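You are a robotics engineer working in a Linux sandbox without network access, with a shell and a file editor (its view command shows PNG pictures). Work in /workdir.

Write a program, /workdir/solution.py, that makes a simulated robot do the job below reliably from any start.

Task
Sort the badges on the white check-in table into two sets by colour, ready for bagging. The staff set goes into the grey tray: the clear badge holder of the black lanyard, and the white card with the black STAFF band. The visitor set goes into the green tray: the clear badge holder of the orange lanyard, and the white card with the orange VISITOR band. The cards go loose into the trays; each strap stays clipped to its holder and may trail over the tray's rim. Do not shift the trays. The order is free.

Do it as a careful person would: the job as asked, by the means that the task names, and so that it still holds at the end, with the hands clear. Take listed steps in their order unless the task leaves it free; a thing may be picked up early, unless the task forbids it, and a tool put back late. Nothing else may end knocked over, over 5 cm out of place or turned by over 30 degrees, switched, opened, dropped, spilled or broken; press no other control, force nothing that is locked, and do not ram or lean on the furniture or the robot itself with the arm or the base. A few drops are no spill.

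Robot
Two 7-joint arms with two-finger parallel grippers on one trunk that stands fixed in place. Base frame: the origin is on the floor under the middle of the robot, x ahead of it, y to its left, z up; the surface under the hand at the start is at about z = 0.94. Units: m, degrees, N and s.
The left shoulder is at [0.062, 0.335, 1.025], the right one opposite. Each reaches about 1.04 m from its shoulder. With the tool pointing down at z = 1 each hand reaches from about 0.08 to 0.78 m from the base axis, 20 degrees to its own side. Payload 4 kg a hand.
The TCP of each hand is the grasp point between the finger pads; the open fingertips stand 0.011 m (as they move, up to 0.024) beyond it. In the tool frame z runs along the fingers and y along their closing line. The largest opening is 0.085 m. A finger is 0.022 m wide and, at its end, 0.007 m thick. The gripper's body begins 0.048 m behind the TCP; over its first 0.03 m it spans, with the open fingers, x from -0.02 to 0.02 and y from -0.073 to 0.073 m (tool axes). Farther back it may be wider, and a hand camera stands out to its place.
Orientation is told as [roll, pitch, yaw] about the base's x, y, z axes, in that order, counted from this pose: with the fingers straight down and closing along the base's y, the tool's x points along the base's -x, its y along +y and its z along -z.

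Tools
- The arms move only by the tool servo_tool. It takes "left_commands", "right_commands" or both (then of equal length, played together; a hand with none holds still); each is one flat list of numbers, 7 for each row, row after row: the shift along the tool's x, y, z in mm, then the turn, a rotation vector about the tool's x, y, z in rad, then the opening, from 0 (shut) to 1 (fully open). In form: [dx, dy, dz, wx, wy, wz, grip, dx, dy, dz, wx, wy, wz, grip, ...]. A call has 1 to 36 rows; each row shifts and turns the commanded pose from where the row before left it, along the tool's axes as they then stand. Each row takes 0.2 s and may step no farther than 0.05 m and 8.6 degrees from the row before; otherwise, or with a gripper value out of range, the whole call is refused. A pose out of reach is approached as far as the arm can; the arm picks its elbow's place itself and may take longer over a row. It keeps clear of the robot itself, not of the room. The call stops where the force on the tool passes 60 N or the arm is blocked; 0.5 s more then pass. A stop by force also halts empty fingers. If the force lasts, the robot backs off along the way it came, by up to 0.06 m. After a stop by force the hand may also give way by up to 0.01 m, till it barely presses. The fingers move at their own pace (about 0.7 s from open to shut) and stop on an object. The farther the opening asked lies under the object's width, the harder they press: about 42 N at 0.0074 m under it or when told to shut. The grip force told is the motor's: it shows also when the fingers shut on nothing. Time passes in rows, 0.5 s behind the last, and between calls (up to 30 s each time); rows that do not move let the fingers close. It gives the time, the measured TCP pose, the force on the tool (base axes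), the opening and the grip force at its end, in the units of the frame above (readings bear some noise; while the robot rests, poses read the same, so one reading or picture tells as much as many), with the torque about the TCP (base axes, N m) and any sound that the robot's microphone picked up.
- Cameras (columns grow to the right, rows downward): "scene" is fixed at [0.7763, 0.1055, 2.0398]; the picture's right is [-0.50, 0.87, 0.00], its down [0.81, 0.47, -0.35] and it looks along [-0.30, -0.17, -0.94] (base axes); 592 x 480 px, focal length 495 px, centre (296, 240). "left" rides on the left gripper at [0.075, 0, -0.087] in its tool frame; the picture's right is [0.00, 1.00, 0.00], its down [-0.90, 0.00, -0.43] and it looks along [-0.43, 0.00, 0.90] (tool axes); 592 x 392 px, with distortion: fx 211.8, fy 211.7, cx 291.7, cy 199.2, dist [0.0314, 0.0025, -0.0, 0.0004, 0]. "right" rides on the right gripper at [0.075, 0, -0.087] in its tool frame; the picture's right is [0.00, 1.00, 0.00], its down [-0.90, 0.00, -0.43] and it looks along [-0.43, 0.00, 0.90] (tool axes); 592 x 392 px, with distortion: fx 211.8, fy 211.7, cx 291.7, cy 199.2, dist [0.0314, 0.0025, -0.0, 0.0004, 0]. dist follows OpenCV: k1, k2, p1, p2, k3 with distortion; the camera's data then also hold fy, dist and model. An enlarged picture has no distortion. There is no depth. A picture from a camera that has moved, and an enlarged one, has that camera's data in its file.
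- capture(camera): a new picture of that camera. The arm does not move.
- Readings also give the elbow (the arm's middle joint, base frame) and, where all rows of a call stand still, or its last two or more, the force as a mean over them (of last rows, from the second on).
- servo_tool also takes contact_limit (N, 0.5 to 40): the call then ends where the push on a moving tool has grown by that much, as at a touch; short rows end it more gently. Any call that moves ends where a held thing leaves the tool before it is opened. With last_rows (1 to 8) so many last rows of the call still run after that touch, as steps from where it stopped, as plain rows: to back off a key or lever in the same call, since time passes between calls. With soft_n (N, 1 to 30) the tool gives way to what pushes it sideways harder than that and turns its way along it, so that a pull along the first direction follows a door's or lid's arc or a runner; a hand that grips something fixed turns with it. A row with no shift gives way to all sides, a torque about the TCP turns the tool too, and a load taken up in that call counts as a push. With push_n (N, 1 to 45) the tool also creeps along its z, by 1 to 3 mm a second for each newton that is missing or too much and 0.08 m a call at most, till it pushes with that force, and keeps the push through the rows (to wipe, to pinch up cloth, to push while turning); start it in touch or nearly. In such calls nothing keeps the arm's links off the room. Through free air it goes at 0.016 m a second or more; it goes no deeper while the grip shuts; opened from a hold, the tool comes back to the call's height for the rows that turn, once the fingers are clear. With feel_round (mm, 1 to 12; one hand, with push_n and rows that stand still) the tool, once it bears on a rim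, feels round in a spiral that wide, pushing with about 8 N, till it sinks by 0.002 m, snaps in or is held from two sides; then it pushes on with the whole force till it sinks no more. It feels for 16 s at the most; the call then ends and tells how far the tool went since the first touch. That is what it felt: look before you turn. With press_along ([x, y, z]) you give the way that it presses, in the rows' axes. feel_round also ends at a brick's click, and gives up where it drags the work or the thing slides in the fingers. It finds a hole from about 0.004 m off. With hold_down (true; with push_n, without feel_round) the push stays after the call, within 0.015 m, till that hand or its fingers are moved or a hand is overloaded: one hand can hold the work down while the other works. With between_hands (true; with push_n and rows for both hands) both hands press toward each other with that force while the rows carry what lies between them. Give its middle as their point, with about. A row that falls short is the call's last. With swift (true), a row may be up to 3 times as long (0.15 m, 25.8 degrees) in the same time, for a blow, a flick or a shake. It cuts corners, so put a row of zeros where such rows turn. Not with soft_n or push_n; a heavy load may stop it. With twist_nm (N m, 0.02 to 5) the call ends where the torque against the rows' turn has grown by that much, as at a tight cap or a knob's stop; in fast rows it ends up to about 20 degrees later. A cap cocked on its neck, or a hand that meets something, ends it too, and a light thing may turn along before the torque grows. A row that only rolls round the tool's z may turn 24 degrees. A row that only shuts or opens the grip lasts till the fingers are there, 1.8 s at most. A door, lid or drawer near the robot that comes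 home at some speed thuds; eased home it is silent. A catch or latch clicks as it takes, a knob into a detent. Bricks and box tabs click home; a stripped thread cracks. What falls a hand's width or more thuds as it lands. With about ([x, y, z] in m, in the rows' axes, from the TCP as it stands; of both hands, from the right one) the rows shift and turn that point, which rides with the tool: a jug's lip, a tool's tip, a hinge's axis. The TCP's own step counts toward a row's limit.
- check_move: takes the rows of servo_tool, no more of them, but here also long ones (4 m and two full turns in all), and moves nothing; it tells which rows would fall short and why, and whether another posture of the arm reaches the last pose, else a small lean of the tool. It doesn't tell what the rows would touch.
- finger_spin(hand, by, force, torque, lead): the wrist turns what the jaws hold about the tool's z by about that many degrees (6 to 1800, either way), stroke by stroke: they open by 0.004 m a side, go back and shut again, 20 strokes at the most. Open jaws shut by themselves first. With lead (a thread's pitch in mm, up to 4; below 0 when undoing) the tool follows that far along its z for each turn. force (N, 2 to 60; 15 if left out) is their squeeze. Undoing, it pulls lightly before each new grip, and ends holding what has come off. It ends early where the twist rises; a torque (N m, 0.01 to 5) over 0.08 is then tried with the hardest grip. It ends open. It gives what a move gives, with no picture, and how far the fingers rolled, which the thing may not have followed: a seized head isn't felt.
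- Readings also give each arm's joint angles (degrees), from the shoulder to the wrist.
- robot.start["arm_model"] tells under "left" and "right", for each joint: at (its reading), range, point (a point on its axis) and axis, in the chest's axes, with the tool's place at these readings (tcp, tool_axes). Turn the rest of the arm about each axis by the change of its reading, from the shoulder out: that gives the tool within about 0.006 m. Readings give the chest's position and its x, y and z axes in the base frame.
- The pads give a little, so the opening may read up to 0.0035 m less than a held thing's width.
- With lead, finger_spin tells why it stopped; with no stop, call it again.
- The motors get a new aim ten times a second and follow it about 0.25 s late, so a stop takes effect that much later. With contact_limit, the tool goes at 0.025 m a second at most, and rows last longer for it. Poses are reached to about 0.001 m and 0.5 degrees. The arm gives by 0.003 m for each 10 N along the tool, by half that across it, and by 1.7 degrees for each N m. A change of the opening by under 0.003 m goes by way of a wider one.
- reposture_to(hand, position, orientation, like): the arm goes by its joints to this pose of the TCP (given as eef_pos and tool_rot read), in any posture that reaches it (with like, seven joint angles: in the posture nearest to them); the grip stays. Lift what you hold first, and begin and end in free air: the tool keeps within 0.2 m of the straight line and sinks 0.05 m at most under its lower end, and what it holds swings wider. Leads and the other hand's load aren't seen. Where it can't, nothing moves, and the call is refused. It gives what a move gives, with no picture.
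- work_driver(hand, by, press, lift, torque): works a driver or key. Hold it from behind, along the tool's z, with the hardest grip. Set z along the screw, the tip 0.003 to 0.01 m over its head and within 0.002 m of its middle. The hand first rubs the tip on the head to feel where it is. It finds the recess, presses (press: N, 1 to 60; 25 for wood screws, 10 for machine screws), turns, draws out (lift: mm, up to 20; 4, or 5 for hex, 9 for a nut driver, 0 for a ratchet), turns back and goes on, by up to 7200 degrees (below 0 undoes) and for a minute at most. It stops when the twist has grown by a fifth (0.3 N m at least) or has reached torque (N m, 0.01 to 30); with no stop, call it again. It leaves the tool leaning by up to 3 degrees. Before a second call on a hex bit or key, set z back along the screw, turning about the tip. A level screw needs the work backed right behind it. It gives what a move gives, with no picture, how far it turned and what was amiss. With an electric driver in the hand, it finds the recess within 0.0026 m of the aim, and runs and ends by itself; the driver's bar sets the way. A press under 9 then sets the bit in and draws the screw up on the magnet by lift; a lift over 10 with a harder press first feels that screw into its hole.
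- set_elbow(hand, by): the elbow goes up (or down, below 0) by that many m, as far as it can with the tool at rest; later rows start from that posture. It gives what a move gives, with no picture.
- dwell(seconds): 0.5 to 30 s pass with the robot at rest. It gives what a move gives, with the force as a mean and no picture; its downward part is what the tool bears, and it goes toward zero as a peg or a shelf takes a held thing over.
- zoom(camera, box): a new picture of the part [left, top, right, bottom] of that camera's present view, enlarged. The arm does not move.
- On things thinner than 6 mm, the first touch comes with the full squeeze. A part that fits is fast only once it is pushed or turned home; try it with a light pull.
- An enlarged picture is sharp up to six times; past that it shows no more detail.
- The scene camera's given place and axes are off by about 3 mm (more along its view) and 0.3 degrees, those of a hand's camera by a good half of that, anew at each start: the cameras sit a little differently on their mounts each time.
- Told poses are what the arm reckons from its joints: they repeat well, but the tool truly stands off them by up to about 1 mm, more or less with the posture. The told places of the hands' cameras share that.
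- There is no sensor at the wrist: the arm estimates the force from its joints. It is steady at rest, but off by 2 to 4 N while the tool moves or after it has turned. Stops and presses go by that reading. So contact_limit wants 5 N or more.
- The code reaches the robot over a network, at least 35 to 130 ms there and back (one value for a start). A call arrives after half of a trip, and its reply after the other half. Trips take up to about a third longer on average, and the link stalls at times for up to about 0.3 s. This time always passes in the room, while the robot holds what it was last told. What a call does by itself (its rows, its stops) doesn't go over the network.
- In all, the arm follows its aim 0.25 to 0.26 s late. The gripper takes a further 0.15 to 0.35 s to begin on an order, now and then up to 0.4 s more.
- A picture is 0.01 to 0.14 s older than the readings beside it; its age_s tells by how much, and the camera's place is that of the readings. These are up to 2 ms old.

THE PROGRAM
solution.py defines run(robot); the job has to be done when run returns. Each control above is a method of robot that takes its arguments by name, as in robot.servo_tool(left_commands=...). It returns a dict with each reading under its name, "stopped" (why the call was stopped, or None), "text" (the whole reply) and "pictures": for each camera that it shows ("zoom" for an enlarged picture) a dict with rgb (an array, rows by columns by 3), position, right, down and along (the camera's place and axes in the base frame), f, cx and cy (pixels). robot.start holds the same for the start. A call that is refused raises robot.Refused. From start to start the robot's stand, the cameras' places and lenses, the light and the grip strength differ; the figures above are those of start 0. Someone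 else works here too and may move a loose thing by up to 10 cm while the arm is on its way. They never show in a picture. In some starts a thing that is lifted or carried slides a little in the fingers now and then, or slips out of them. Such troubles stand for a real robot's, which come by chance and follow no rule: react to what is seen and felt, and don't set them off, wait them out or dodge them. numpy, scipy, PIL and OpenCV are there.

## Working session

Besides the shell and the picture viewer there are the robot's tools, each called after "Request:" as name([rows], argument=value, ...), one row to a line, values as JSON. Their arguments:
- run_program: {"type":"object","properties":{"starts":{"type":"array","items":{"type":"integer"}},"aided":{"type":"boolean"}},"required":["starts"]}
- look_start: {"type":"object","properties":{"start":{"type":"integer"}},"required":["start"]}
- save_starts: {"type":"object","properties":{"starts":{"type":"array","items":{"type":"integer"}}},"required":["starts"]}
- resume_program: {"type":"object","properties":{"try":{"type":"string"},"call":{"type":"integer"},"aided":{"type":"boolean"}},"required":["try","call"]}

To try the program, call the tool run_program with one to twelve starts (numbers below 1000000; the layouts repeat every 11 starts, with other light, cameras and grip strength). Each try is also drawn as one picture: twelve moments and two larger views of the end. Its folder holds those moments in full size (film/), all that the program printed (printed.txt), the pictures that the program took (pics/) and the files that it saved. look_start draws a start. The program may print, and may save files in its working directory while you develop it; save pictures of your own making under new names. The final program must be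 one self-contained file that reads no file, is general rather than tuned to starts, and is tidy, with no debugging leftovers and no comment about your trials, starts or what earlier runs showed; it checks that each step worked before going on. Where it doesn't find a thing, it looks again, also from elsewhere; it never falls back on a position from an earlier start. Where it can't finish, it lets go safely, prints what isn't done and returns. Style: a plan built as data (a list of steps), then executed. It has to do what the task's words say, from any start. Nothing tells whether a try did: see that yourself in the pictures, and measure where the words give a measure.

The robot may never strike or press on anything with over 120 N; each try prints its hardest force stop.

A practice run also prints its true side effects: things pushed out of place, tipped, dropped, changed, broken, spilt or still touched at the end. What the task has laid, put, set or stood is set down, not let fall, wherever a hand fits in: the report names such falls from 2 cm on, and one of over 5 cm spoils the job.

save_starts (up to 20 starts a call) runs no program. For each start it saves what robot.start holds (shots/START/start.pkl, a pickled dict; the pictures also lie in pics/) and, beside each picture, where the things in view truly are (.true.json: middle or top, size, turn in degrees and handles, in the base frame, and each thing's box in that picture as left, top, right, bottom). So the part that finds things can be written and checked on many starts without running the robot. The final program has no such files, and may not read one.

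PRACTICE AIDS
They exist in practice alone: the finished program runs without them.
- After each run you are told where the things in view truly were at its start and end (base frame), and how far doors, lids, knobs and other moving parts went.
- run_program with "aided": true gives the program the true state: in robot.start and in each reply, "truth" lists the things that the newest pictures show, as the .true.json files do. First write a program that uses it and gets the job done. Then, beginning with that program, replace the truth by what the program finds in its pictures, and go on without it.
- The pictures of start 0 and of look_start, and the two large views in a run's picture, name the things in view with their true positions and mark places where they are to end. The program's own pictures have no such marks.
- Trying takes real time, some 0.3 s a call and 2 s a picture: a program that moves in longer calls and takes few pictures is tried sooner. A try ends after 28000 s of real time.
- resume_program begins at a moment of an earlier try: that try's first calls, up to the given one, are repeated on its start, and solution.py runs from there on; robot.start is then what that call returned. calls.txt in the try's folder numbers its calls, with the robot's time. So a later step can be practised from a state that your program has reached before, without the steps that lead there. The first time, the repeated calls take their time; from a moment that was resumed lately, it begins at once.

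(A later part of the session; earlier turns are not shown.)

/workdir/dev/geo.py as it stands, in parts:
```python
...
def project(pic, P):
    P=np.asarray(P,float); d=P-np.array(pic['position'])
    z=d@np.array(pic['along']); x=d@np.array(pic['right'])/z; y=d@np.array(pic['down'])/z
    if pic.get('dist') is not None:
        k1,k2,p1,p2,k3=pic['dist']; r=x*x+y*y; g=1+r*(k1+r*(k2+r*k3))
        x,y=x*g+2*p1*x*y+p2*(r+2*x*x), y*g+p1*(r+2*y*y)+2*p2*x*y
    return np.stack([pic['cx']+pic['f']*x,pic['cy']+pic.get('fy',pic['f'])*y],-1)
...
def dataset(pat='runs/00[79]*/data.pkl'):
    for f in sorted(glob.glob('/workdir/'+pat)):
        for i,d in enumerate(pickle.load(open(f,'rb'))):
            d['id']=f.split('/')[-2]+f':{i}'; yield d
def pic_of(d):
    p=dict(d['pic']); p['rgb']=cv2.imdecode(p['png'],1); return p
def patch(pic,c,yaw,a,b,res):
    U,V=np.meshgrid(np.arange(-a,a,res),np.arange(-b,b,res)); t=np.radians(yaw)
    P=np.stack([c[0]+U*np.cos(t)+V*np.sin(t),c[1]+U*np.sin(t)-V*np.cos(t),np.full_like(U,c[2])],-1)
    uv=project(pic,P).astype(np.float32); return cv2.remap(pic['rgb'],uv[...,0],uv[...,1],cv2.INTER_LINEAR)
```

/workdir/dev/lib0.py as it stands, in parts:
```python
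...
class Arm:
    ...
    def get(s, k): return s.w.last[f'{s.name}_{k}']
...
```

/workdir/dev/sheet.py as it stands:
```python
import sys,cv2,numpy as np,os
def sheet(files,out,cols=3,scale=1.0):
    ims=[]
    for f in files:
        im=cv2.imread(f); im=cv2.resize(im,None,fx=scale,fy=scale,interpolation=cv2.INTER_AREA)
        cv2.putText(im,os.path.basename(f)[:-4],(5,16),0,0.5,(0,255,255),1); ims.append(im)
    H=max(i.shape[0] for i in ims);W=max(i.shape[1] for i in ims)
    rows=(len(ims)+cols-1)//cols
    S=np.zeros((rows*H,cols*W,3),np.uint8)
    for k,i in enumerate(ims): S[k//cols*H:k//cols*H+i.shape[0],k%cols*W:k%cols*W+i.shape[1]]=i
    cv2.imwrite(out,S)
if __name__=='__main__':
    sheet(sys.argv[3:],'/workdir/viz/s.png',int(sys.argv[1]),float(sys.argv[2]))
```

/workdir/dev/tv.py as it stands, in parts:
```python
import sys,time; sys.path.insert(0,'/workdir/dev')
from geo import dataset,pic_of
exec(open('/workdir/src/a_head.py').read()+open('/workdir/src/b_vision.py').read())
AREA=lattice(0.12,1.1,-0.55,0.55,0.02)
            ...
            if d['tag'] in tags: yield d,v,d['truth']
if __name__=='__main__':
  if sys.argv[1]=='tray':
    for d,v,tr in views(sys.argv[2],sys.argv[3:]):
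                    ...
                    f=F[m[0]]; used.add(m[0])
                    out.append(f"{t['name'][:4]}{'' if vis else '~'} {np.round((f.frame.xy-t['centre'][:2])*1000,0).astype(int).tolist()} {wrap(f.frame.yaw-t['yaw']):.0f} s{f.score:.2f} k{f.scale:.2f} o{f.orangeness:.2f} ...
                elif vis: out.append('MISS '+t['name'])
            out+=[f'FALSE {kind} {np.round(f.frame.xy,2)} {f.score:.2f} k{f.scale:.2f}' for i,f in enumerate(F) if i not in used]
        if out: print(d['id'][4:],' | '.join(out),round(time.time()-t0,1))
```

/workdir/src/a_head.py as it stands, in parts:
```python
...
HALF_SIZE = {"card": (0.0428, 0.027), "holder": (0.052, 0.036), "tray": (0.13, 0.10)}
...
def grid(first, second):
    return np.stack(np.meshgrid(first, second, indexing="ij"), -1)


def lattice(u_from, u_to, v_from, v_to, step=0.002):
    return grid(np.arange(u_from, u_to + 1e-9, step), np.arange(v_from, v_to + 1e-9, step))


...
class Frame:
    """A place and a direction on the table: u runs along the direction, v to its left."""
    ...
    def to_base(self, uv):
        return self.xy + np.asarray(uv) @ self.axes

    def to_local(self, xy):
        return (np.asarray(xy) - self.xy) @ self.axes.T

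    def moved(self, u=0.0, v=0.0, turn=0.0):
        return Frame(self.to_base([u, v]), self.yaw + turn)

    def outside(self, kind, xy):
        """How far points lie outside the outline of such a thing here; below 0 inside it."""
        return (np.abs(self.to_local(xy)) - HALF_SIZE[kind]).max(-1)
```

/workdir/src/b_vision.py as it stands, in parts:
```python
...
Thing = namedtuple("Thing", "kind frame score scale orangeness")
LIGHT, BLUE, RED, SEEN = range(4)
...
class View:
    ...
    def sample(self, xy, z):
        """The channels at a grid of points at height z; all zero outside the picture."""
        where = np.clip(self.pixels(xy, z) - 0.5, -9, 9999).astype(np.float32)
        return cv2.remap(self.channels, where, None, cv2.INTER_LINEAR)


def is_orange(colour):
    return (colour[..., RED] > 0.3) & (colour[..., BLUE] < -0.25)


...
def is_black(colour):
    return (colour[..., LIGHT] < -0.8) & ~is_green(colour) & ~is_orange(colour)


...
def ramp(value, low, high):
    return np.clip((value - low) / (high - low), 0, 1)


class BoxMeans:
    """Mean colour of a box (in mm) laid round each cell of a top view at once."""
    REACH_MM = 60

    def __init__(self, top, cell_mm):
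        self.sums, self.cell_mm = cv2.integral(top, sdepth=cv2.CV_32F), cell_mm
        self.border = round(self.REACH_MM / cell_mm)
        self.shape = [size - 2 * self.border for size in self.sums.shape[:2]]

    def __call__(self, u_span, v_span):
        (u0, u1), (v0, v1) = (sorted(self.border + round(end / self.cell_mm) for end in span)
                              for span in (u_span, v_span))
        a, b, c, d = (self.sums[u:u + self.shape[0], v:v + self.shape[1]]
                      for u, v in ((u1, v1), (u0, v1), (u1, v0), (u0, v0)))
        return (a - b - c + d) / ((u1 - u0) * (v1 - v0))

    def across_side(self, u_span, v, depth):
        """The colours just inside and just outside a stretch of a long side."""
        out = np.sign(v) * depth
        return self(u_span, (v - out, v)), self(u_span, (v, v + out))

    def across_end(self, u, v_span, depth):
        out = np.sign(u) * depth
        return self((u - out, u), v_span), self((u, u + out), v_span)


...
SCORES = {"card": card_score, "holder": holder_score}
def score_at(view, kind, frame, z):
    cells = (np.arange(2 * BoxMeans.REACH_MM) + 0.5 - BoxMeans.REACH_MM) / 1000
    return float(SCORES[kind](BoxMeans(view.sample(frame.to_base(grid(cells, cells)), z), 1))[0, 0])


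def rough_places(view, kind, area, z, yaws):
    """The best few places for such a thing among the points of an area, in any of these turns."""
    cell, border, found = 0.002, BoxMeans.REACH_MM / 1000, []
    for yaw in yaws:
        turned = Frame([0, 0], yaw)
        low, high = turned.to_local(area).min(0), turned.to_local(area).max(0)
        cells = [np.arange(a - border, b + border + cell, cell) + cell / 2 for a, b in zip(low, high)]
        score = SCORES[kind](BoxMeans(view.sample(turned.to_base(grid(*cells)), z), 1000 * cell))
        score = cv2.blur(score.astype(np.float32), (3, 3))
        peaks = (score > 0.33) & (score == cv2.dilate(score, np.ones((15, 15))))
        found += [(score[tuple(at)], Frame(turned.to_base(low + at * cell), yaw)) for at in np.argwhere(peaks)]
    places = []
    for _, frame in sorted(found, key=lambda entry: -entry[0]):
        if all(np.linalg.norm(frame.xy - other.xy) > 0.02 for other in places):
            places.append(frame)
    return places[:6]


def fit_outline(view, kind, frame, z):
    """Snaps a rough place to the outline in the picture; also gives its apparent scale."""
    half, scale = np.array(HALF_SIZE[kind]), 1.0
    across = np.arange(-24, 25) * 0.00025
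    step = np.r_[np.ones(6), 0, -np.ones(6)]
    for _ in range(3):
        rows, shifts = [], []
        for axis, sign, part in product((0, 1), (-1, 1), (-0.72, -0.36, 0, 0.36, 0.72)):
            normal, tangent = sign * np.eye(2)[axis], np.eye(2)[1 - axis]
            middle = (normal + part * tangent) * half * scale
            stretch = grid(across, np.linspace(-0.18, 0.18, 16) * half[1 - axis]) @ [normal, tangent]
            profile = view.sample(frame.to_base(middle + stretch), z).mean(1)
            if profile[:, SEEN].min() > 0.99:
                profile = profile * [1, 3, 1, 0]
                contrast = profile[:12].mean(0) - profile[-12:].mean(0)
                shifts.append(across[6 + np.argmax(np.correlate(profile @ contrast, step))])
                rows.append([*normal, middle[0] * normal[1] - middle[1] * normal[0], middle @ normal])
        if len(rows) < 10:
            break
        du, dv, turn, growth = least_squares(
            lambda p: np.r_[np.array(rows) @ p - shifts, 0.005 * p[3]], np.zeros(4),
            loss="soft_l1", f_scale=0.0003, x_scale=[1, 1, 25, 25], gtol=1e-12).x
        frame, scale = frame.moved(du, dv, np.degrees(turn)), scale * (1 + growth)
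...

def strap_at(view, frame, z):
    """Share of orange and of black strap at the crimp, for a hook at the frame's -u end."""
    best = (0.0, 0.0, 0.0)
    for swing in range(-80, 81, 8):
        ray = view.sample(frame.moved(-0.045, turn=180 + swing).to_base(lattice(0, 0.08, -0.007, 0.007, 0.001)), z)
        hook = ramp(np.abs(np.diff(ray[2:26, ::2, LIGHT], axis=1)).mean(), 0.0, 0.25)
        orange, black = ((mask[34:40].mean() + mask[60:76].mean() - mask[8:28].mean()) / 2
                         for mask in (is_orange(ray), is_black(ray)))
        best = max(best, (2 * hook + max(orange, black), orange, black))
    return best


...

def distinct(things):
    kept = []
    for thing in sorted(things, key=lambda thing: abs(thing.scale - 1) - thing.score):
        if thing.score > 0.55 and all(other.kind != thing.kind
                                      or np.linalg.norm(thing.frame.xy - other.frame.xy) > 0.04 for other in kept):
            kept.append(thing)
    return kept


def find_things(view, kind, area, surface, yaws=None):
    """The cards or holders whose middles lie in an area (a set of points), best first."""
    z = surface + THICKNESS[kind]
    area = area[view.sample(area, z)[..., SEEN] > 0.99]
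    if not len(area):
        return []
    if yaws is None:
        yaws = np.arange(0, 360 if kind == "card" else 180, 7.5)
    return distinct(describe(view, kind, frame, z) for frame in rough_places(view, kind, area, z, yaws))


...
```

View /workdir/start0/pics/000_scene.png

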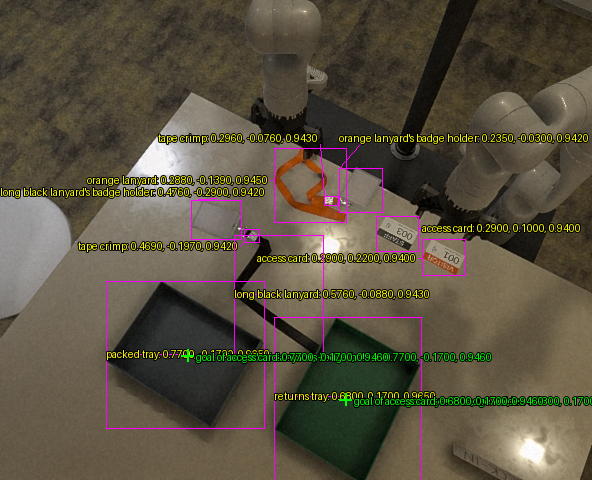

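```bash
cd /workdir && P=runs/009_start4/pics; python3 dev/sheet.py 3 1 $P/006_scene.png $P/007_zoom.png $P/009_zoom.png $P/013_left.png $P/024_left.png $P/030_left.png; ls $P/*.png | tail -24; cat runs/009_start4/log.txt | cut -c1-220 | head -60
```

```text
runs/009_start4/pics/064_zoom.png
runs/009_start4/pics/065_zoom.png
runs/009_start4/pics/067_right.png
runs/009_start4/pics/068_zoom.png
runs/009_start4/pics/072_right.png
runs/009_start4/pics/076_right.png
runs/009_start4/pics/079_right.png
runs/009_start4/pics/085_right.png
runs/009_start4/pics/088_scene.png
runs/009_start4/pics/089_zoom.png
runs/009_start4/pics/090_zoom.png
runs/009_start4/pics/091_zoom.png
runs/009_start4/pics/092_zoom.png
runs/009_start4/pics/095_left.png
runs/009_start4/pics/096_zoom.png
runs/009_start4/pics/099_left.png
runs/009_start4/pics/103_left.png
runs/009_start4/pics/107_left.png
runs/009_start4/pics/113_left.png
runs/009_start4/pics/116_scene.png
runs/009_start4/pics/117_zoom.png
runs/009_start4/pics/118_zoom.png
runs/009_start4/pics/119_zoom.png
runs/009_start4/pics/120_zoom.png
park t8.1 p[0.3303 0.5596 1.1502] F[1.9, -3.2, 3.8] w0.0852 g0.0 q[-37   5   4  82   0  93   1] 
park t16.4 p[ 0.3306 -0.5596  1.1497] F[-0.4, 1.5, 3.2] w0.0852 g0.0 q[-37   6   4  82   0  93   1] 
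strength 16.1 21.3
== card 0
hover t25.2 p[0.2891 0.1684 1.0318] F[0.7, -0.8, 4.8] w0.066 g0.0 q[-12  -7 -16 121 -30  67  98] 
touch t28.4 p[0.29   0.1681 0.9604] F[-2.2, 0.5, 1.4] w0.066 g0.0 q[-10   0 -17 131 -33  51 104] stopped in row 7 (left hand): the force on the tool changed by as much
    (array([0.29, 0.17, 0.94]), -90.0, 0)
grip t31.2 p[0.2905 0.169  0.9633] F[-4.7, 0.7, 6.5] w0.0528 g4.6 q[-10  -1 -17 130 -32  52 104] 
lift t32.7 p[0.2899 0.1685 0.9696] F[-3.0, -0.5, -2.0] w0.0528 g2.9 q[-10  -2 -17 130 -32  53 103]  (array([0.29 , 0.17 , 0.947]), -89.0, 0)
   rel [-11.  -0.  20.]
over t39.5 p[0.7212 0.1398 1.0234] F[-2.1, -1.5, -0.7] w0.0524 g3.2 q[  6  40 -27  63  32  60 -36]  (array([0.72 , 0.14 , 1.001]), 0.0, 0)
   rel [-11.  -0.  20.]
down t42.3 p[0.7315 0.1402 0.9676] F[0.9, 1.0, 0.2] w0.0528 g4.0 q[  7  43 -26  66  34  54 -39] 
placed t44.7 p[0.7313 0.1398 1.0435] F[0.4, 0.6, 0.2] w0.062 g0.0 q[  7  41 -28  57  31  64 -33]  (array([0.73 , 0.14 , 0.944]), 1.0, 0)
== card 0
hover t55.6 p[0.2893 0.0488 1.0331] F[-1.1, 3.1, 2.8] w0.0664 g0.0 q[ 10   7 -36 112 -27  42  62] 
touch t58.9 p[0.2908 0.048  0.9587] F[0.5, 1.4, 2.5] w0.0664 g0.4 q[ 10  16 -40 120 -26  26  65] stopped in row 8 (right hand): the force on the tool changed by as muc
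    (array([0.29, 0.05, 0.94]), -90.0, 0)
grip t61.9 p[0.29   0.0479 0.9614] F[-2.7, 0.0, 4.5] w0.0528 g2.9 q[  9  16 -41 120 -27  26  66] 
lift t63.7 p[0.2908 0.0489 0.9709] F[0.1, 0.1, -0.3] w0.0528 g3.3 q[  9  14 -40 119 -26  28  64]  (array([0.29 , 0.051, 0.95 ]), -90.0, 0)
   rel [-9. -1. 19.]
over t70.1 p[ 0.7386 -0.1702  1.0244] F[-1.2, 0.3, 1.7] w0.0528 g2.6 q[ 16  34  -2  72  15  44 -26]  (array([ 0.739, -0.168,  1.005]), 180.0, 0)
   rel [-10.  -2.  17.]
down t72.8 p[ 0.7489 -0.1704  0.9677] F[0.5, 0.0, -0.1] w0.0528 g2.3 q[ 16  38  -1  75  16  38 -27] 
placed t75.1 p[ 0.7482 -0.17    1.0431] F[0.4, 0.4, -2.1] w0.0624 g0.1 q[ 15  35  -3  67  14  48 -24]  (array([ 0.75 , -0.168,  0.943]), 180.0, 0)
== black lanyard's 0
hover t83.9 p[ 0.4752 -0.3412  1.0291] F[0.4, -0.7, -0.9] w0.0852 g0.1 q[  24   18    4   97   32   74 -112] 
touch t87.8 p[ 0.4753 -0.3405  0.9533] F[-1.9, 0.6, 0.8] w0.0852 g0.1 q[  25   24    5  104   33   63 -119] stopped in row 9 (right hand): the force on the tool changed by as muc
    (array([ 0.475, -0.34 ,  0.942]), -81.0, 0)
grip t90.8 p[ 0.4747 -0.3391  0.9573] F[-3.0, 0.8, 7.1] w0.072 g15.6 q[  24   23    5  104   33   64 -119] 
lift t93.5 p[ 0.4756 -0.3422  0.9667] F[-3.2, 0.5, -1.9] w0.072 g15.9 q[  24   22    5  103   33   65 -118]  (array([ 0.477, -0.343,  0.951]), -81.0, 1)
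   rel [-7. -1. 14.]
over t100.4 p[ 0.7704 -0.2612  1.0485] F[-1.5, 1.7, 0.1] w0.072 g15.6 q[  0  36 -15  65  18  49 -18]  (array([ 0.773, -0.259,  1.034]), -1.0, 0)
   rel [-5. -2. 14.]
down t104.1 p[ 0.7807 -0.2598  0.9636] F[1.3, 1.2, 0.0] w0.072 g15.3 q[  0  41 -13  72  20  37 -20] 
placed t106.6 p[ 0.7805 -0.2594  1.0394] F[0.2, -0.8, -1.0] w0.0824 g0.0 q[  0  38 -14  64  18  49 -17]  (array([ 0.784, -0.257,  0.945]), 0.0, 0)
== orange lanyard's 0
hover t119.1 p[ 0.2316 -0.0803  1.0286] F[0.8, 1.8, -2.9] w0.0852 g0.1 q[ 24  41 -59  74  10  88 102] 
touch t122.6 p[ 0.2321 -0.08    0.9546] F[0.5, -0.4, 0.4] w0.0852 g0.1 q[ 24  45 -56  83  13  77 103] stopped in row 8 (left hand): the force on the tool changed by as much
    (array([ 0.235, -0.08 ,  0.942]), -180.0, 0)
grip t125.4 p[ 0.2331 -0.0807  0.9592] F[1.2, -1.0, 6.2] w0.072 g23.7 q[ 24  45 -56  82  13  77 103] 
lift t127.1 p[ 0.231  -0.0795  0.9643] F[0.9, -0.2, -2.6] w0.072 g23.1 q[ 23  45 -57  82  12  78 103]  (array([ 0.233, -0.079,  0.947]), -180.0, 1)
   rel [-9.  1. 15.]
over t136.8 p[0.6532 0.1079 1.0499] F[-0.6, -1.3, 1.4] w0.072 g23.8 q[ 22  29  -6  72  16  57 -33]  (array([0.652, 0.108, 1.033]), 0.0, 0)
   rel [-8. -0. 15.]
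down t140.0 p[0.6631 0.1076 0.9641] F[1.7, 1.2, -0.7] w0.072 g23.7 q[ 22  34  -4  80  18  45 -36] 
placed t142.5 p[0.6632 0.1084 1.0395] F[0.9, -0.2, -3.1] w0.0824 g0.0 q[ 22  31  -5  72  16  56 -33]  (array([0.661, 0.108, 0.945]), 0.0, 1)
    T long black lanyard's badge holder [0.784, -0.257, 0.945] 0.0 0 [0.943, 0.946]
    T packed tray [0.77, -0.22, 0.965] 0.0 0 [0.94, 0.99]
    T orange lanyard's badge holder [0.661, 0.108, 0.945] 0.0 1 [0.943, 0.948]
    T returns tray [0.68, 0.12, 0.965] -90.0 0 [0.94, 0.991]
    T access card [0.75, -0.168, 0.943] 180.0 0 [0.943, 0.944]
    T access card [0.73, 0.14, 0.944] 1.0 0 [0.943, 0.944]
```

View /workdir/viz/s.png

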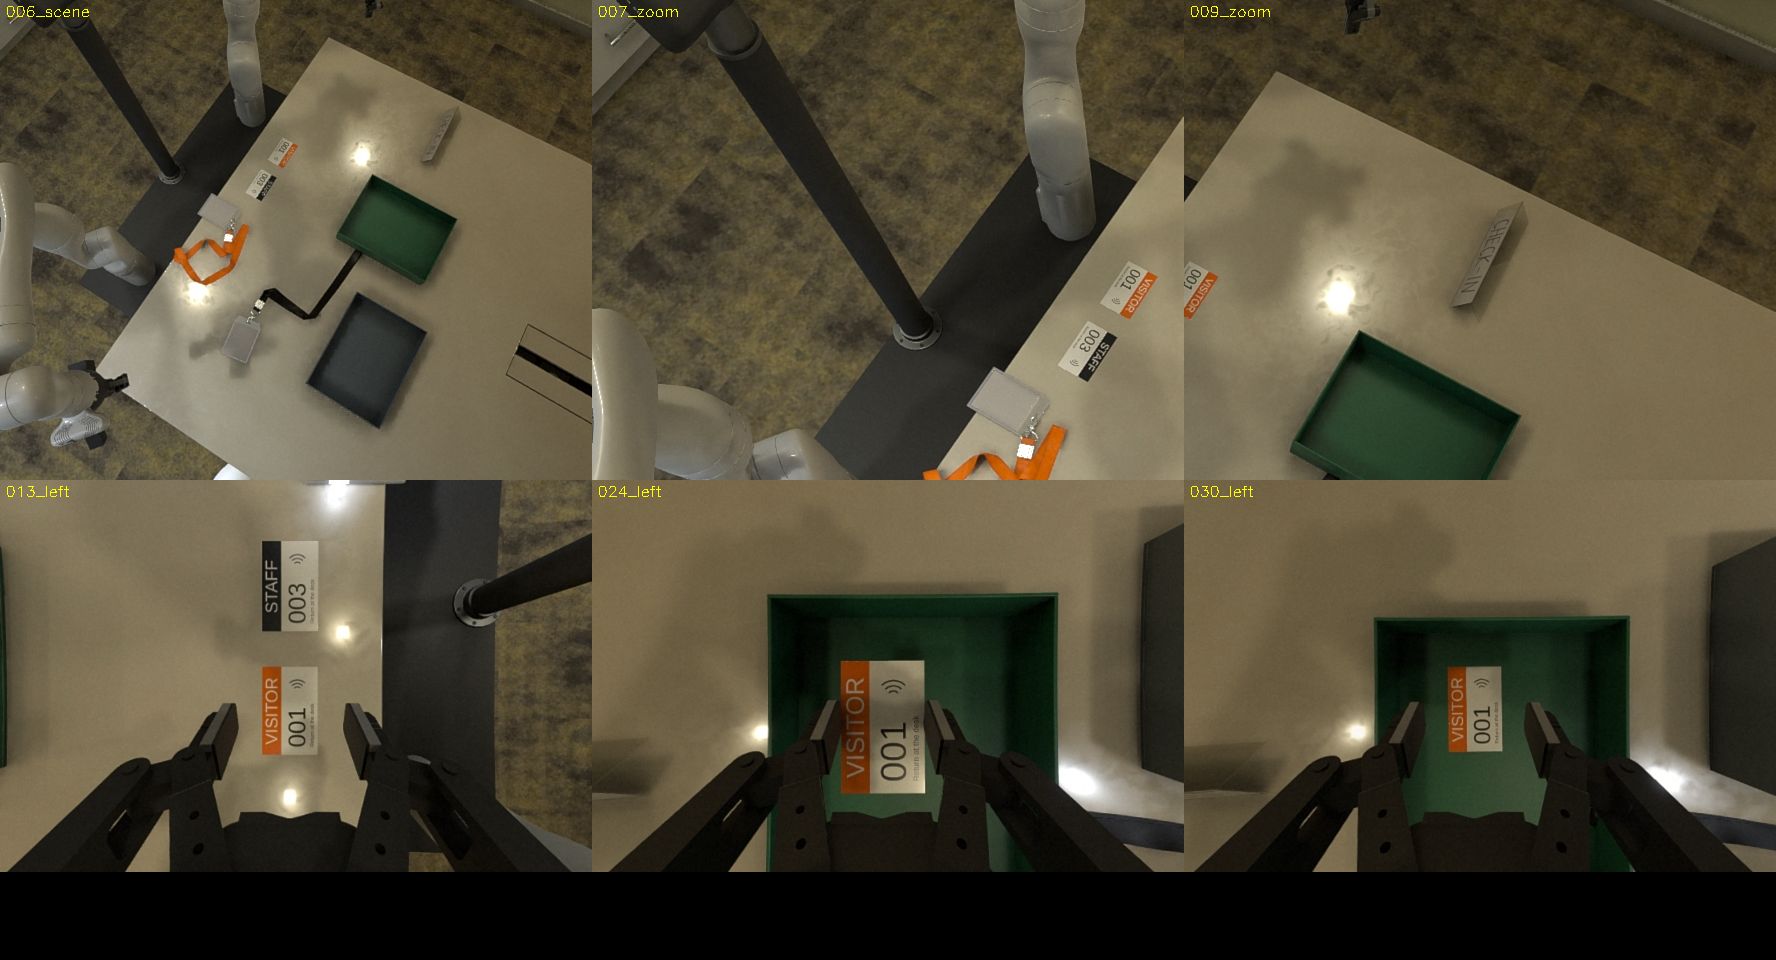

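```bash
cd /workdir && cat > dev/patches.py <<'E'
import sys; sys.path.insert(0,'/workdir/dev')
from geo import *
pat,name,cols=sys.argv[1],sys.argv[2],int(sys.argv[3]); tags=sys.argv[4:]
ims=[]
for d in dataset(pat):
    if d['tag'].endswith('scene'): bt=d['truth']
    if d['tag'] not in tags: continue
    p=pic_of(d); H,W=p['rgb'].shape[:2]
    for t in (bt if 'tile' in d['tag'] else d['truth']):
        if name in t['name']:
            uv=project(p,t['centre'])
            if 50<uv[0]<W-50 and 50<uv[1]<H-50:
                im=patch(p,t['centre'],t['yaw'],0.14,0.10,0.001).copy(); cv2.putText(im,d['id'][9:],(3,12),0,0.4,(255,255,0)); ims.append(im)
ims=ims[::max(1,len(ims)//24+ (len(ims)%24>0))][:24]
while len(ims)%cols: ims.append(ims[0]*0)
cv2.imwrite('viz/s.png',np.vstack([np.hstack(ims[i:i+cols]) for i in range(0,len(ims),cols)])[...,::-1])
E
python3 dev/patches.py 'runs/009*/data.pkl' holder 6 first:tile; cp viz/s.png viz/s1.png; python3 dev/patches.py 'runs/009*/data.pkl' holder 6 after:tile
```

```text
(no output)
```

View /workdir/viz/s1.png

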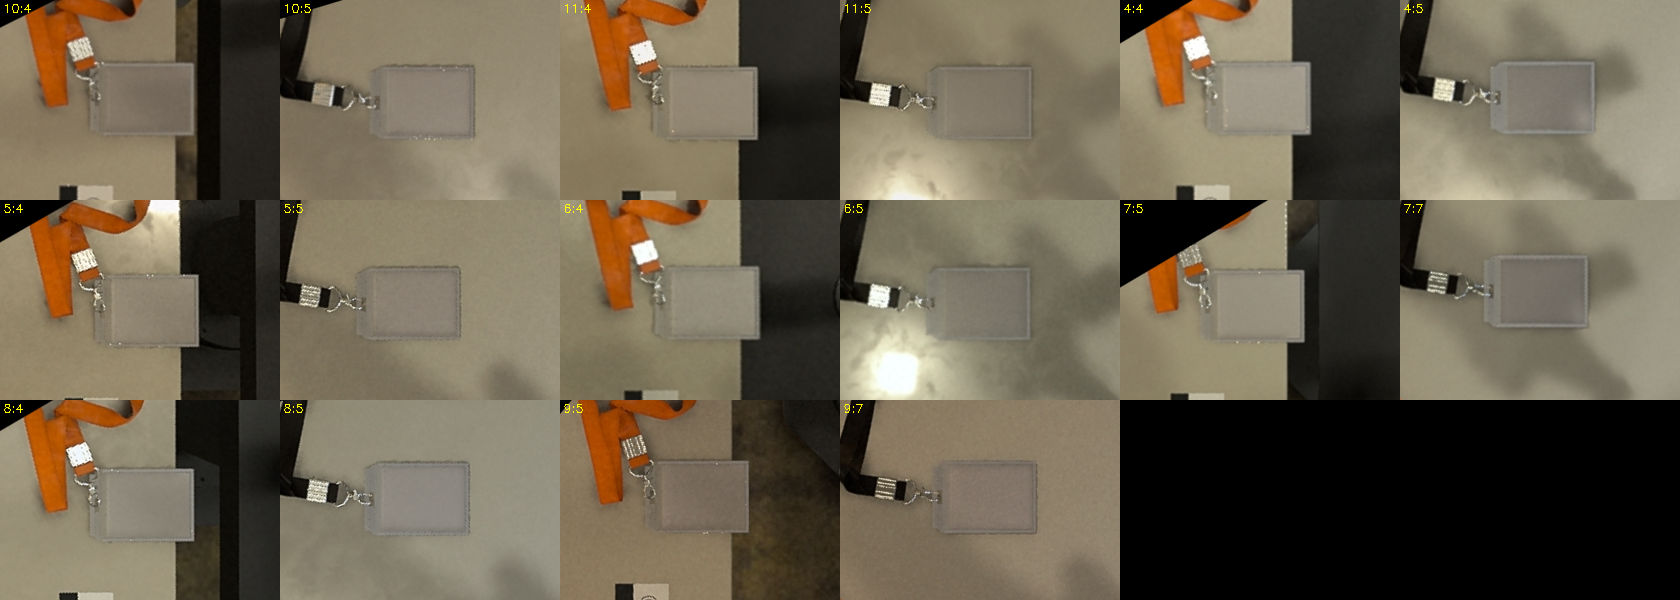

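View /workdir/viz/s.png

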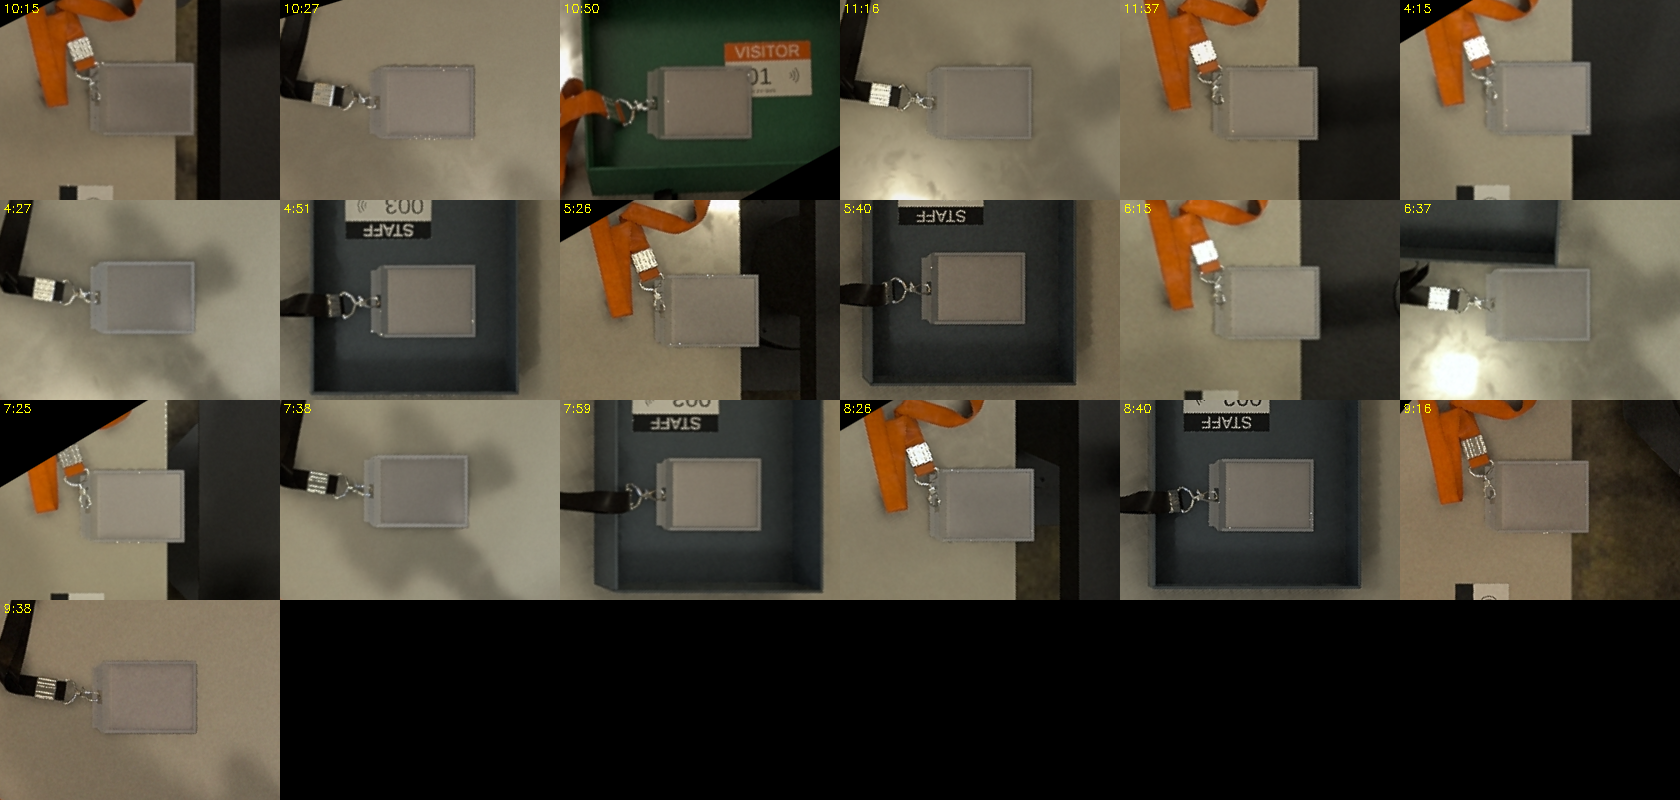

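```bash
cd /workdir && python3 - <<'E'
s=open('src/b_vision.py').read()
a=s.index('def strap_at'); b=s.index('def distinct')
s=s[:a]+'''def roughness(patch):
    """How much the lightness wavers across a patch sampled in mm; high on a metal hook."""
    return float(np.abs(np.diff(patch[:, ::2, LIGHT], 2, axis=1)).mean())


def strap_orangeness(view, frame, z):
    """Above 0 where the hook at the frame's -u end leads to an orange strap."""
    rays = []
    for swing in range(-96, 97, 8):
        ray = view.sample(frame.moved(-0.045, turn=180 + swing).to_base(lattice(0, 0.08, -0.007, 0.007, 0.001)), z)
        orange, black = ((mask[32:40].mean() + mask[58:76].mean() - mask[8:26].mean()) / 2
                         for mask in (is_orange(ray), is_black(ray)))
        rays.append((3 * roughness(ray[2:30]) + max(orange, black / 2), orange - max(black, 0.1)))
    return max(rays)[1]


def describe(view, kind, frame, z):
    """The thing at about this place; a holder's u points away from its hook."""
    frame, scale = fit_outline(view, kind, frame, z)
    if kind == "card":
        band = view.sample(frame.to_base(lattice(-0.04, 0.04, 0.01, 0.024)), z)
        orangeness = np.median(band[..., RED]) - 0.15
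    else:
        slot = lattice(-0.051, -0.041, -0.012, 0.012, 0.001)
        frame = max(frame, frame.moved(turn=180), key=lambda end: roughness(view.sample(end.to_base(slot), z)))
        orangeness = strap_orangeness(view, frame, z)
    return Thing(kind, frame, score_at(view, kind, frame, z), scale, orangeness)


'''+s[b:]
open('src/b_vision.py','w').write(s)
t=open('dev/tv.py').read()
t=t.replace("out+=[f'FALSE","BAD.extend((d,f) for i,f in enumerate(F) if i not in used)\n            out+=[f'FALSE").replace("if __name__","BAD=[]\nif __name__")
t+='''    from geo import patch
    ims=[]
    for d,f in sorted(BAD,key=lambda e:-e[1].score)[:18]:
        im=patch(pic_of(d),[*f.frame.xy,0.94],f.frame.yaw,0.1,0.08,0.001).copy(); a,b=np.array(HALF_SIZE[f.kind])*1000
        cv2.rectangle(im,(int(100-a),int(80-b)),(int(100+a),int(80+b)),(0,255,0)); cv2.putText(im,f"{d['id'][9:]} {f.score:.2f} k{f.scale:.2f}",(3,12),0,0.4,(255,255,0)); ims.append(im)
    while len(ims)%6: ims.append(ims[0]*0)
    if ims: cv2.imwrite('/workdir/viz/s.png',np.vstack([np.hstack(ims[i:i+6]) for i in range(0,len(ims),6)])[...,::-1])
'''
open('dev/tv.py','w').write(t)
E
time python3 dev/tv.py x 'runs/009*/data.pkl' first:scene
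```

```text
start10:3 acce [0, -2] 0 s1.00 k1.00 o-0.18 | acce [0, -2] 0 s1.00 k1.00 o0.23 | FALSE card [ 0.38 -0.15] 0.58 k0.98 | long [-1, -3] 0 s0.66 k1.00 o-0.49 | oran [-2, -2] 0 s0.85 k1.03 o0.53 18.7
start11:3 acce [-3, 4] -0 s1.00 k1.00 o-0.17 | acce [-3, 5] 0 s1.00 k1.00 o0.27 | FALSE card [0.29 0.15] 0.66 k0.99 | long [-1, 1] 0 s0.61 k1.01 o-0.50 | oran [-4, 3] 0 s0.80 k1.01 o0.48 | FALSE holder [ 0.67 -0.58] 0.65 k0.99 | FALSE holder [ 0.21 -0.76] 0.57 k0.98 21.4
start4:3 acce [3, -2] 0 s1.00 k1.00 o-0.20 | acce [3, -3] 0 s0.99 k0.99 o0.23 | FALSE card [ 0.29 -0.13] 0.56 k1.09 | long [4, -2] 0 s0.81 k1.01 o-0.45 | oran [3, -2] 0 s0.76 k1.01 o0.49 | FALSE holder [ 0.26 -0.73] 0.56 k1.01 | FALSE holder [ 0.01 -0.34] 0.57 k1.05 20.5
start5:3 acce [-6, 10] 0 s1.00 k1.00 o-0.18 | acce [-6, 10] 0 s1.00 k0.99 o0.27 | FALSE card [0.38 0.21] 0.79 k0.98 | FALSE card [ 0.37 -0.13] 0.63 k0.96 | long [-4, 12] -0 s0.71 k1.00 o-0.66 | oran [-6, 10] 0 s0.78 k1.01 o0.60 | FALSE holder [ 0.01 -0.35] 0.66 k0.98 20.4
start6:3 acce [-5, 4] 1 s1.00 k1.00 o-0.22 | acce [-6, 4] 1 s0.99 k1.00 o0.22 | MISS long black lanyard's badge holder | oran [-6, 3] 1 s0.70 k1.02 o0.37 23.4
start7:3 acce [8, 5] -0 s1.00 k0.99 o-0.19 | acce [8, 4] -0 s0.99 k1.00 o0.22 | FALSE card [ 0.27 -0.21] 0.55 k0.99 | FALSE card [ 0.3  -0.12] 0.55 k1.08 | long [8, 5] -0 s0.78 k1.01 o-0.63 | oran [7, 5] 0 s0.75 k1.02 o0.57 | FALSE holder [ 0.33 -0.82] 0.56 k1.04 28.6
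start8:3 acce [0, 5] 0 s1.00 k1.00 o-0.20 | acce [-1, 6] 0 s1.00 k1.00 o0.28 | FALSE card [0.39 0.2 ] 0.72 k0.99 | FALSE card [ 0.4  -0.13] 0.62 k1.10 | long [2, 3] 0 s0.66 k1.01 o-0.57 | oran [0, 4] 0 s0.86 k1.01 o0.57 | FALSE holder [ 0.01 -0.35] 0.60 k1.03 | FALSE holder [ 0.38 -0.13] 0.61 k1.06 25.3
start9:3 acce [4, -5] -0 s1.00 k0.99 o-0.17 | acce [4, -5] -0 s0.98 k0.99 o0.20 | FALSE card [0.39 0.19] 0.90 k1.00 | FALSE card [ 0.4  -0.03] 0.64 k1.08 | FALSE card [ 0.36 -0.12] 0.55 k0.97 | long [4, -4] 0 s0.72 k1.00 o-0.64 | oran [4, -5] -0 s0.91 k1.00 o0.69 | FALSE holder [ 0.7  -0.62] 0.67 k1.00 | FALSE holder [ 0.56 -0.5 ] 0.58 k1.01 24.8
real	3m5.057s
user	2m18.764s
sys	0m28.873s
```

View /workdir/viz/s.png

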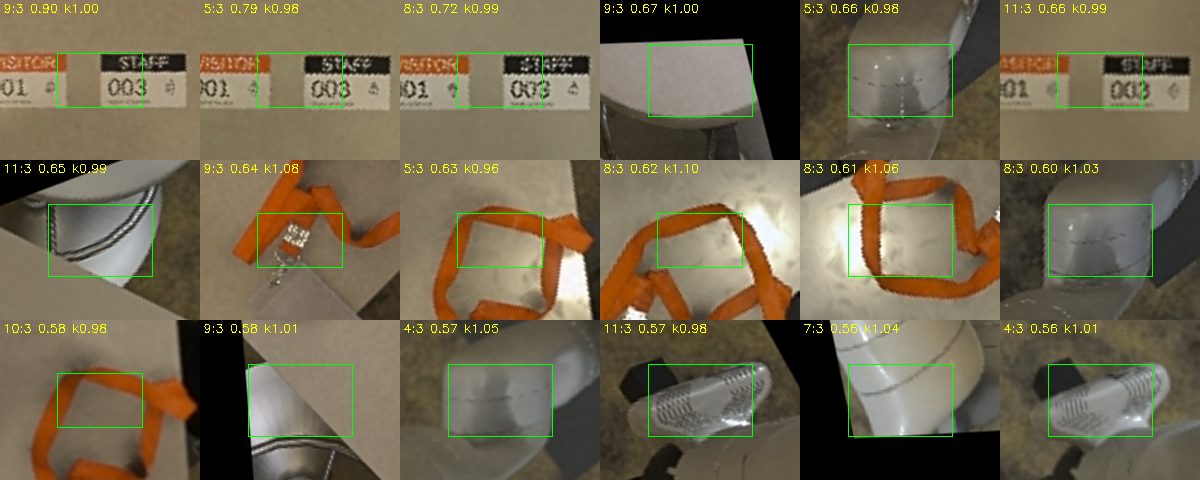

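```bash
cd /workdir && python3 - <<'E'
s=open('src/b_vision.py').read()
a=s.index('class BoxMeans'); b=s.index('    def across_side')
s=s[:a]+'''class BoxMeans:
    """Mean colour of a box (in mm) laid round every second cell of a top view at once."""
    REACH_MM = 60

    def __init__(self, top, cell_mm):
        sums = np.moveaxis(cv2.integral(top, sdepth=cv2.CV_32F), -1, 0)
        self.phases = {(u, v): sums[:, u::2, v::2].copy() for u in (0, 1) for v in (0, 1)}
        self.cell_mm, self.border = cell_mm, round(self.REACH_MM / cell_mm)
        self.shape = [(size + 1) // 2 - self.border for size in sums.shape[1:]]

    def __call__(self, u_span, v_span):
        (u0, u1), (v0, v1) = (sorted(self.border + round(end / self.cell_mm) for end in span)
                              for span in (u_span, v_span))
        a, b, c, d = (self.phases[u % 2, v % 2][:, u // 2:, v // 2:][:, :self.shape[0], :self.shape[1]]
                      for u, v in ((u1, v1), (u0, v1), (u1, v0), (u0, v0)))
        return np.moveaxis((a - b - c + d) / ((u1 - u0) * (v1 - v0)), 0, -1)

'''+s[b:]
a=s.index('def rough_places'); b=s.index('def roughness')
s=s[:a]+'''def rough_places(view, kind, area, z, yaws):
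    """The best few places for such a thing among the points of an area, in any of these turns."""
    cell, border, found = 0.002, BoxMeans.REACH_MM / 1000, []
    for yaw in yaws:
        turned = Frame([0, 0], yaw)
        low, high = turned.to_local(area).min(0) - 0.015, turned.to_local(area).max(0) + 0.015
        cells = [np.arange(a - border, b + border, cell) + cell / 2 for a, b in zip(low, high)]
        score = SCORES[kind](BoxMeans(view.sample(turned.to_base(grid(*cells)), z), 1000 * cell))
        score = cv2.GaussianBlur(score.astype(np.float32), (3, 3), 0.5)
        peaks = (score > 0.3) & (score == cv2.dilate(score, np.ones((7, 7))))
        found += [(score[tuple(at)], Frame(turned.to_base(low + 2 * cell * at), yaw)) for at in np.argwhere(peaks)]
    places = []
    for _, frame in sorted(found, key=lambda entry: -entry[0]):
        if (np.abs(area - frame.xy).max(-1).min() < 0.02
                and all(np.linalg.norm(frame.xy - other.xy) > 0.02 for other in places)):
            places.append(frame)
    return places[:6]


def fit_outline(view, kind, frame, z):
    """Snaps a rough place to the outline; also gives its scale and the share of it that fits."""
    half, scale = np.array(HALF_SIZE[kind]), 1.0
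    across = np.arange(-24, 25) * 0.00025
    step = np.r_[np.ones(6), 0, -np.ones(6)]
    for _ in range(3):
        rows, shifts = [], []
        for axis, sign, part in product((0, 1), (-1, 1), (-0.72, -0.36, 0, 0.36, 0.72)):
            normal, tangent = sign * np.eye(2)[axis], np.eye(2)[1 - axis]
            middle = (normal + part * tangent) * half * scale
            stretch = grid(across, np.linspace(-0.18, 0.18, 16) * half[1 - axis]) @ [normal, tangent]
            profile = view.sample(frame.to_base(middle + stretch), z).mean(1)
            if profile[:, SEEN].min() > 0.99:
                profile = profile * [1, 3, 1, 0]
                contrast = profile[:12].mean(0) - profile[-12:].mean(0)
                shifts.append(across[6 + np.argmax(np.correlate(profile @ contrast, step))])
                rows.append([*normal, middle[0] * normal[1] - middle[1] * normal[0], middle @ normal])
        if len(rows) < 10:
            return frame, scale, 0.0
        fit = least_squares(lambda p: np.r_[np.array(rows) @ p - shifts, 0.005 * p[3]], np.zeros(4),
                            loss="soft_l1", f_scale=0.0003, x_scale=[1, 1, 25, 25], gtol=1e-12)
        du, dv, turn, growth = fit.x
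        frame, scale = frame.moved(du, dv, np.degrees(turn)), scale * (1 + growth)
    return frame, scale, np.sum(np.abs(fit.fun[:-1]) < 0.001) / 20


'''+s[b:]
a=s.index('def describe'); b=s.index('def find_things')
s=s[:a]+'''def describe(view, kind, frame, z):
    """The thing at about this place; a holder's u points away from its hook."""
    frame, scale, fitting = fit_outline(view, kind, frame, z)
    score = score_at(view, kind, frame, z) * ramp(fitting, 0.2, 0.7) * ramp(abs(scale - 1), 0.2, 0.05)
    if kind == "card":
        band = view.sample(frame.to_base(lattice(-0.04, 0.04, 0.01, 0.024)), z)
        return Thing(kind, frame, score, scale, np.median(band[..., RED]) - 0.15)
    slot = lattice(-0.051, -0.041, -0.012, 0.012, 0.001)
    hook, turn = max((roughness(view.sample(frame.moved(turn=turn).to_base(slot), z)), turn) for turn in (0, 180))
    frame = frame.moved(turn=turn)
    DBG[frame]=(fitting,hook)
    return Thing(kind, frame, score * ramp(hook, -0.03, 0.06), scale, strap_orangeness(view, frame, z))


def distinct(things):
    """The believable things, best first, without those that overlap a better one of their kind."""
    kept = []
    for thing in sorted(things, key=lambda thing: abs(thing.scale - 1) - thing.score):
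        face = thing.frame.to_base(lattice(-0.8, 0.8, -0.8, 0.8, 0.4) * HALF_SIZE[thing.kind])
        if thing.score > 0.55 and all(other.kind != thing.kind or other.frame.outside(other.kind, face).min() > 0
                                      for other in kept):
            kept.append(thing)
    return kept


'''+s[b:]
open('src/b_vision.py','w').write(s)
t=open('dev/tv.py').read()
t=t.replace("BAD=[]","BAD=[];DBG={}").replace(" o{f.orangeness:.2f}"," o{f.orangeness:.2f} {np.round(DBG.get(f.frame,[]),2)}")
open('dev/tv.py','w').write(t)
E
export OMP_NUM_THREADS=1 OPENBLAS_NUM_THREADS=1; (time python3 dev/tv.py x 'runs/009*/data.pkl' first:scene) > /tmp/a.txt 2>&1 & time python3 dev/tv.py x 'runs/009*/data.pkl' first:tile; wait; cat /tmp/a.txt
```

```text
start10:4 acce [0, -2] -0 s1.00 k0.99 o-0.21 [] | acce [0, -2] -0 s1.00 k0.99 o0.27 [] | oran [-2, -2] 0 s0.97 k1.03 o0.67 [0.8  0.13] 4.4
start10:5 long [-1, -2] -0 s0.86 k1.00 o-0.59 [1.   0.13] 3.2
start10:6 acce~ [0, -2] 0 s0.61 k0.98 o0.29 [] 4.0
start11:4 acce [-3, 4] -0 s1.00 k1.00 o-0.19 [] | oran [-3, 3] -0 s0.92 k1.01 o0.60 [1.   0.18] 3.7
start11:5 long [-1, 1] 0 s0.85 k1.00 o-0.41 [0.95 0.14] 4.8
start11:6 acce~ [-3, 4] -0 s1.00 k1.00 o-0.19 [] | acce [-3, 5] -0 s1.00 k1.00 o0.36 [] 4.8
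start4:4 acce [3, -2] 0 s1.00 k0.99 o-0.21 [] | acce [3, -3] 0 s1.00 k0.99 o0.27 [] | oran [3, -3] 0 s0.92 k1.01 o0.65 [1.   0.09] 2.7
start4:5 long [4, -2] 0 s0.99 k1.00 o-0.58 [0.95 0.15] 2.7
start5:4 acce [-6, 10] 0 s1.00 k0.99 o-0.21 [] | acce~ [-6, 10] 0 s1.00 k0.99 o0.37 [] | oran [-5, 10] 0 s0.92 k1.00 o0.58 [0.9  0.19] 3.5
start5:5 long [-4, 11] 0 s0.88 k1.00 o-0.66 [1.  0.2] 3.0
start5:6 acce~ [-6, 11] 0 s1.00 k0.99 o0.38 [] 3.1
start6:4 acce~ [-5, 4] 0 s0.66 k1.00 o-0.22 [] | oran [-5, 3] 0 s0.89 k1.01 o0.55 [0.95 0.14] 2.6
start6:5 long [-2, 2] 0 s0.78 k1.00 o-0.45 [0.95 0.09] 3.3
start6:6 acce [-5, 3] 0 s1.00 k1.00 o-0.22 [] | acce [-6, 4] 0 s1.00 k1.00 o0.26 [] 3.7
start7:5 acce [8, 5] 0 s1.00 k0.99 o-0.21 [] | acce [8, 5] -0 s1.00 k0.99 o0.32 [] | oran [8, 5] 0 s0.89 k1.00 o0.22 [1.   0.14] 2.7
start7:7 long [8, 5] 0 s0.96 k1.00 o-0.65 [1.   0.15] 4.0
start8:4 acce [0, 5] -0 s1.00 k1.00 o-0.23 [] | acce~ [0, 6] 0 s1.00 k1.00 o0.36 [] | oran [0, 4] 0 s0.96 k1.00 o0.59 [0.95 0.19] 4.0
start8:5 long [2, 3] 0 s0.85 k1.01 o-0.61 [1.   0.23] 3.3
start8:6 acce~ [0, 6] 0 s1.00 k1.00 o0.37 [] 5.7
start9:4 acce~ [4, -5] -0 s1.00 k0.99 o0.30 [] 3.4
start9:5 acce [4, -5] -0 s1.00 k0.99 o-0.20 [] | oran [4, -5] 0 s0.98 k1.00 o0.64 [1.   0.17] 3.5
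start9:7 long [4, -4] 0 s0.95 k1.00 o-0.63 [1.   0.16] 5.2
start10:3 acce [0, -2] 0 s1.00 k1.00 o-0.18 [] | acce [0, -2] 0 s1.00 k0.99 o0.23 [] | long [-1, -3] 0 s0.58 k1.00 o-0.49 [0.95 0.05] | oran [-2, -2] 0 s0.79 k1.03 o0.55 [0.95 0.05] 12.2
start11:3 acce [-3, 4] -0 s1.00 k1.00 o-0.17 [] | acce [-3, 5] 0 s1.00 k1.00 o0.27 [] | long [-1, 1] 0 s0.61 k1.01 o-0.50 [0.9  0.08] | oran [-4, 3] 0 s0.80 k1.01 o0.47 [0.9  0.09] 10.2
start4:3 acce [3, -2] 0 s1.00 k1.00 o-0.20 [] | acce [3, -3] 0 s0.99 k0.99 o0.24 [] | long [4, -2] 0 s0.81 k1.01 o-0.44 [1.   0.09] | oran [3, -2] 0 s0.76 k1.01 o0.49 [0.95 0.08] 11.4
start5:3 acce [-6, 10] 0 s1.00 k0.99 o-0.18 [] | acce [-6, 10] 0 s1.00 k0.99 o0.27 [] | long [-4, 12] 0 s0.71 k1.00 o-0.66 [0.95 0.1 ] | oran [-6, 10] 0 s0.79 k1.01 o0.60 [1.   0.14] 12.4
start6:3 acce [-5, 4] 1 s1.00 k1.00 o-0.22 [] | acce [-6, 4] 1 s0.99 k1.00 o0.22 [] | MISS long black lanyard's badge holder | oran [-6, 3] 1 s0.70 k1.02 o0.37 [0.8  0.07] 9.4
start7:3 acce [8, 5] -0 s1.00 k0.99 o-0.19 [] | acce [8, 4] -0 s0.99 k1.00 o0.22 [] | long [8, 5] -0 s0.78 k1.01 o-0.63 [0.95 0.08] | oran [7, 5] 0 s0.75 k1.01 o0.57 [0.9  0.07] 10.4
start8:3 acce [0, 5] 0 s1.00 k1.00 o-0.20 [] | acce [-1, 6] 0 s1.00 k1.00 o0.28 [] | long [2, 3] 0 s0.66 k1.01 o-0.57 [1.   0.08] | oran [0, 4] 0 s0.86 k1.01 o0.57 [1.   0.12] 14.4
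start9:3 acce [4, -5] -0 s1.00 k0.99 o-0.17 [] | acce [4, -5] -0 s0.98 k0.99 o0.20 [] | long [4, -4] 0 s0.72 k1.00 o-0.64 [0.9  0.06] | oran [4, -5] -0 s0.91 k1.00 o0.68 [0.95 0.16] 9.4

real	1m32.787s
user	0m55.274s
sys	0m10.048s
real	2m9.156s
user	2m22.874s
sys	0m13.416s
```

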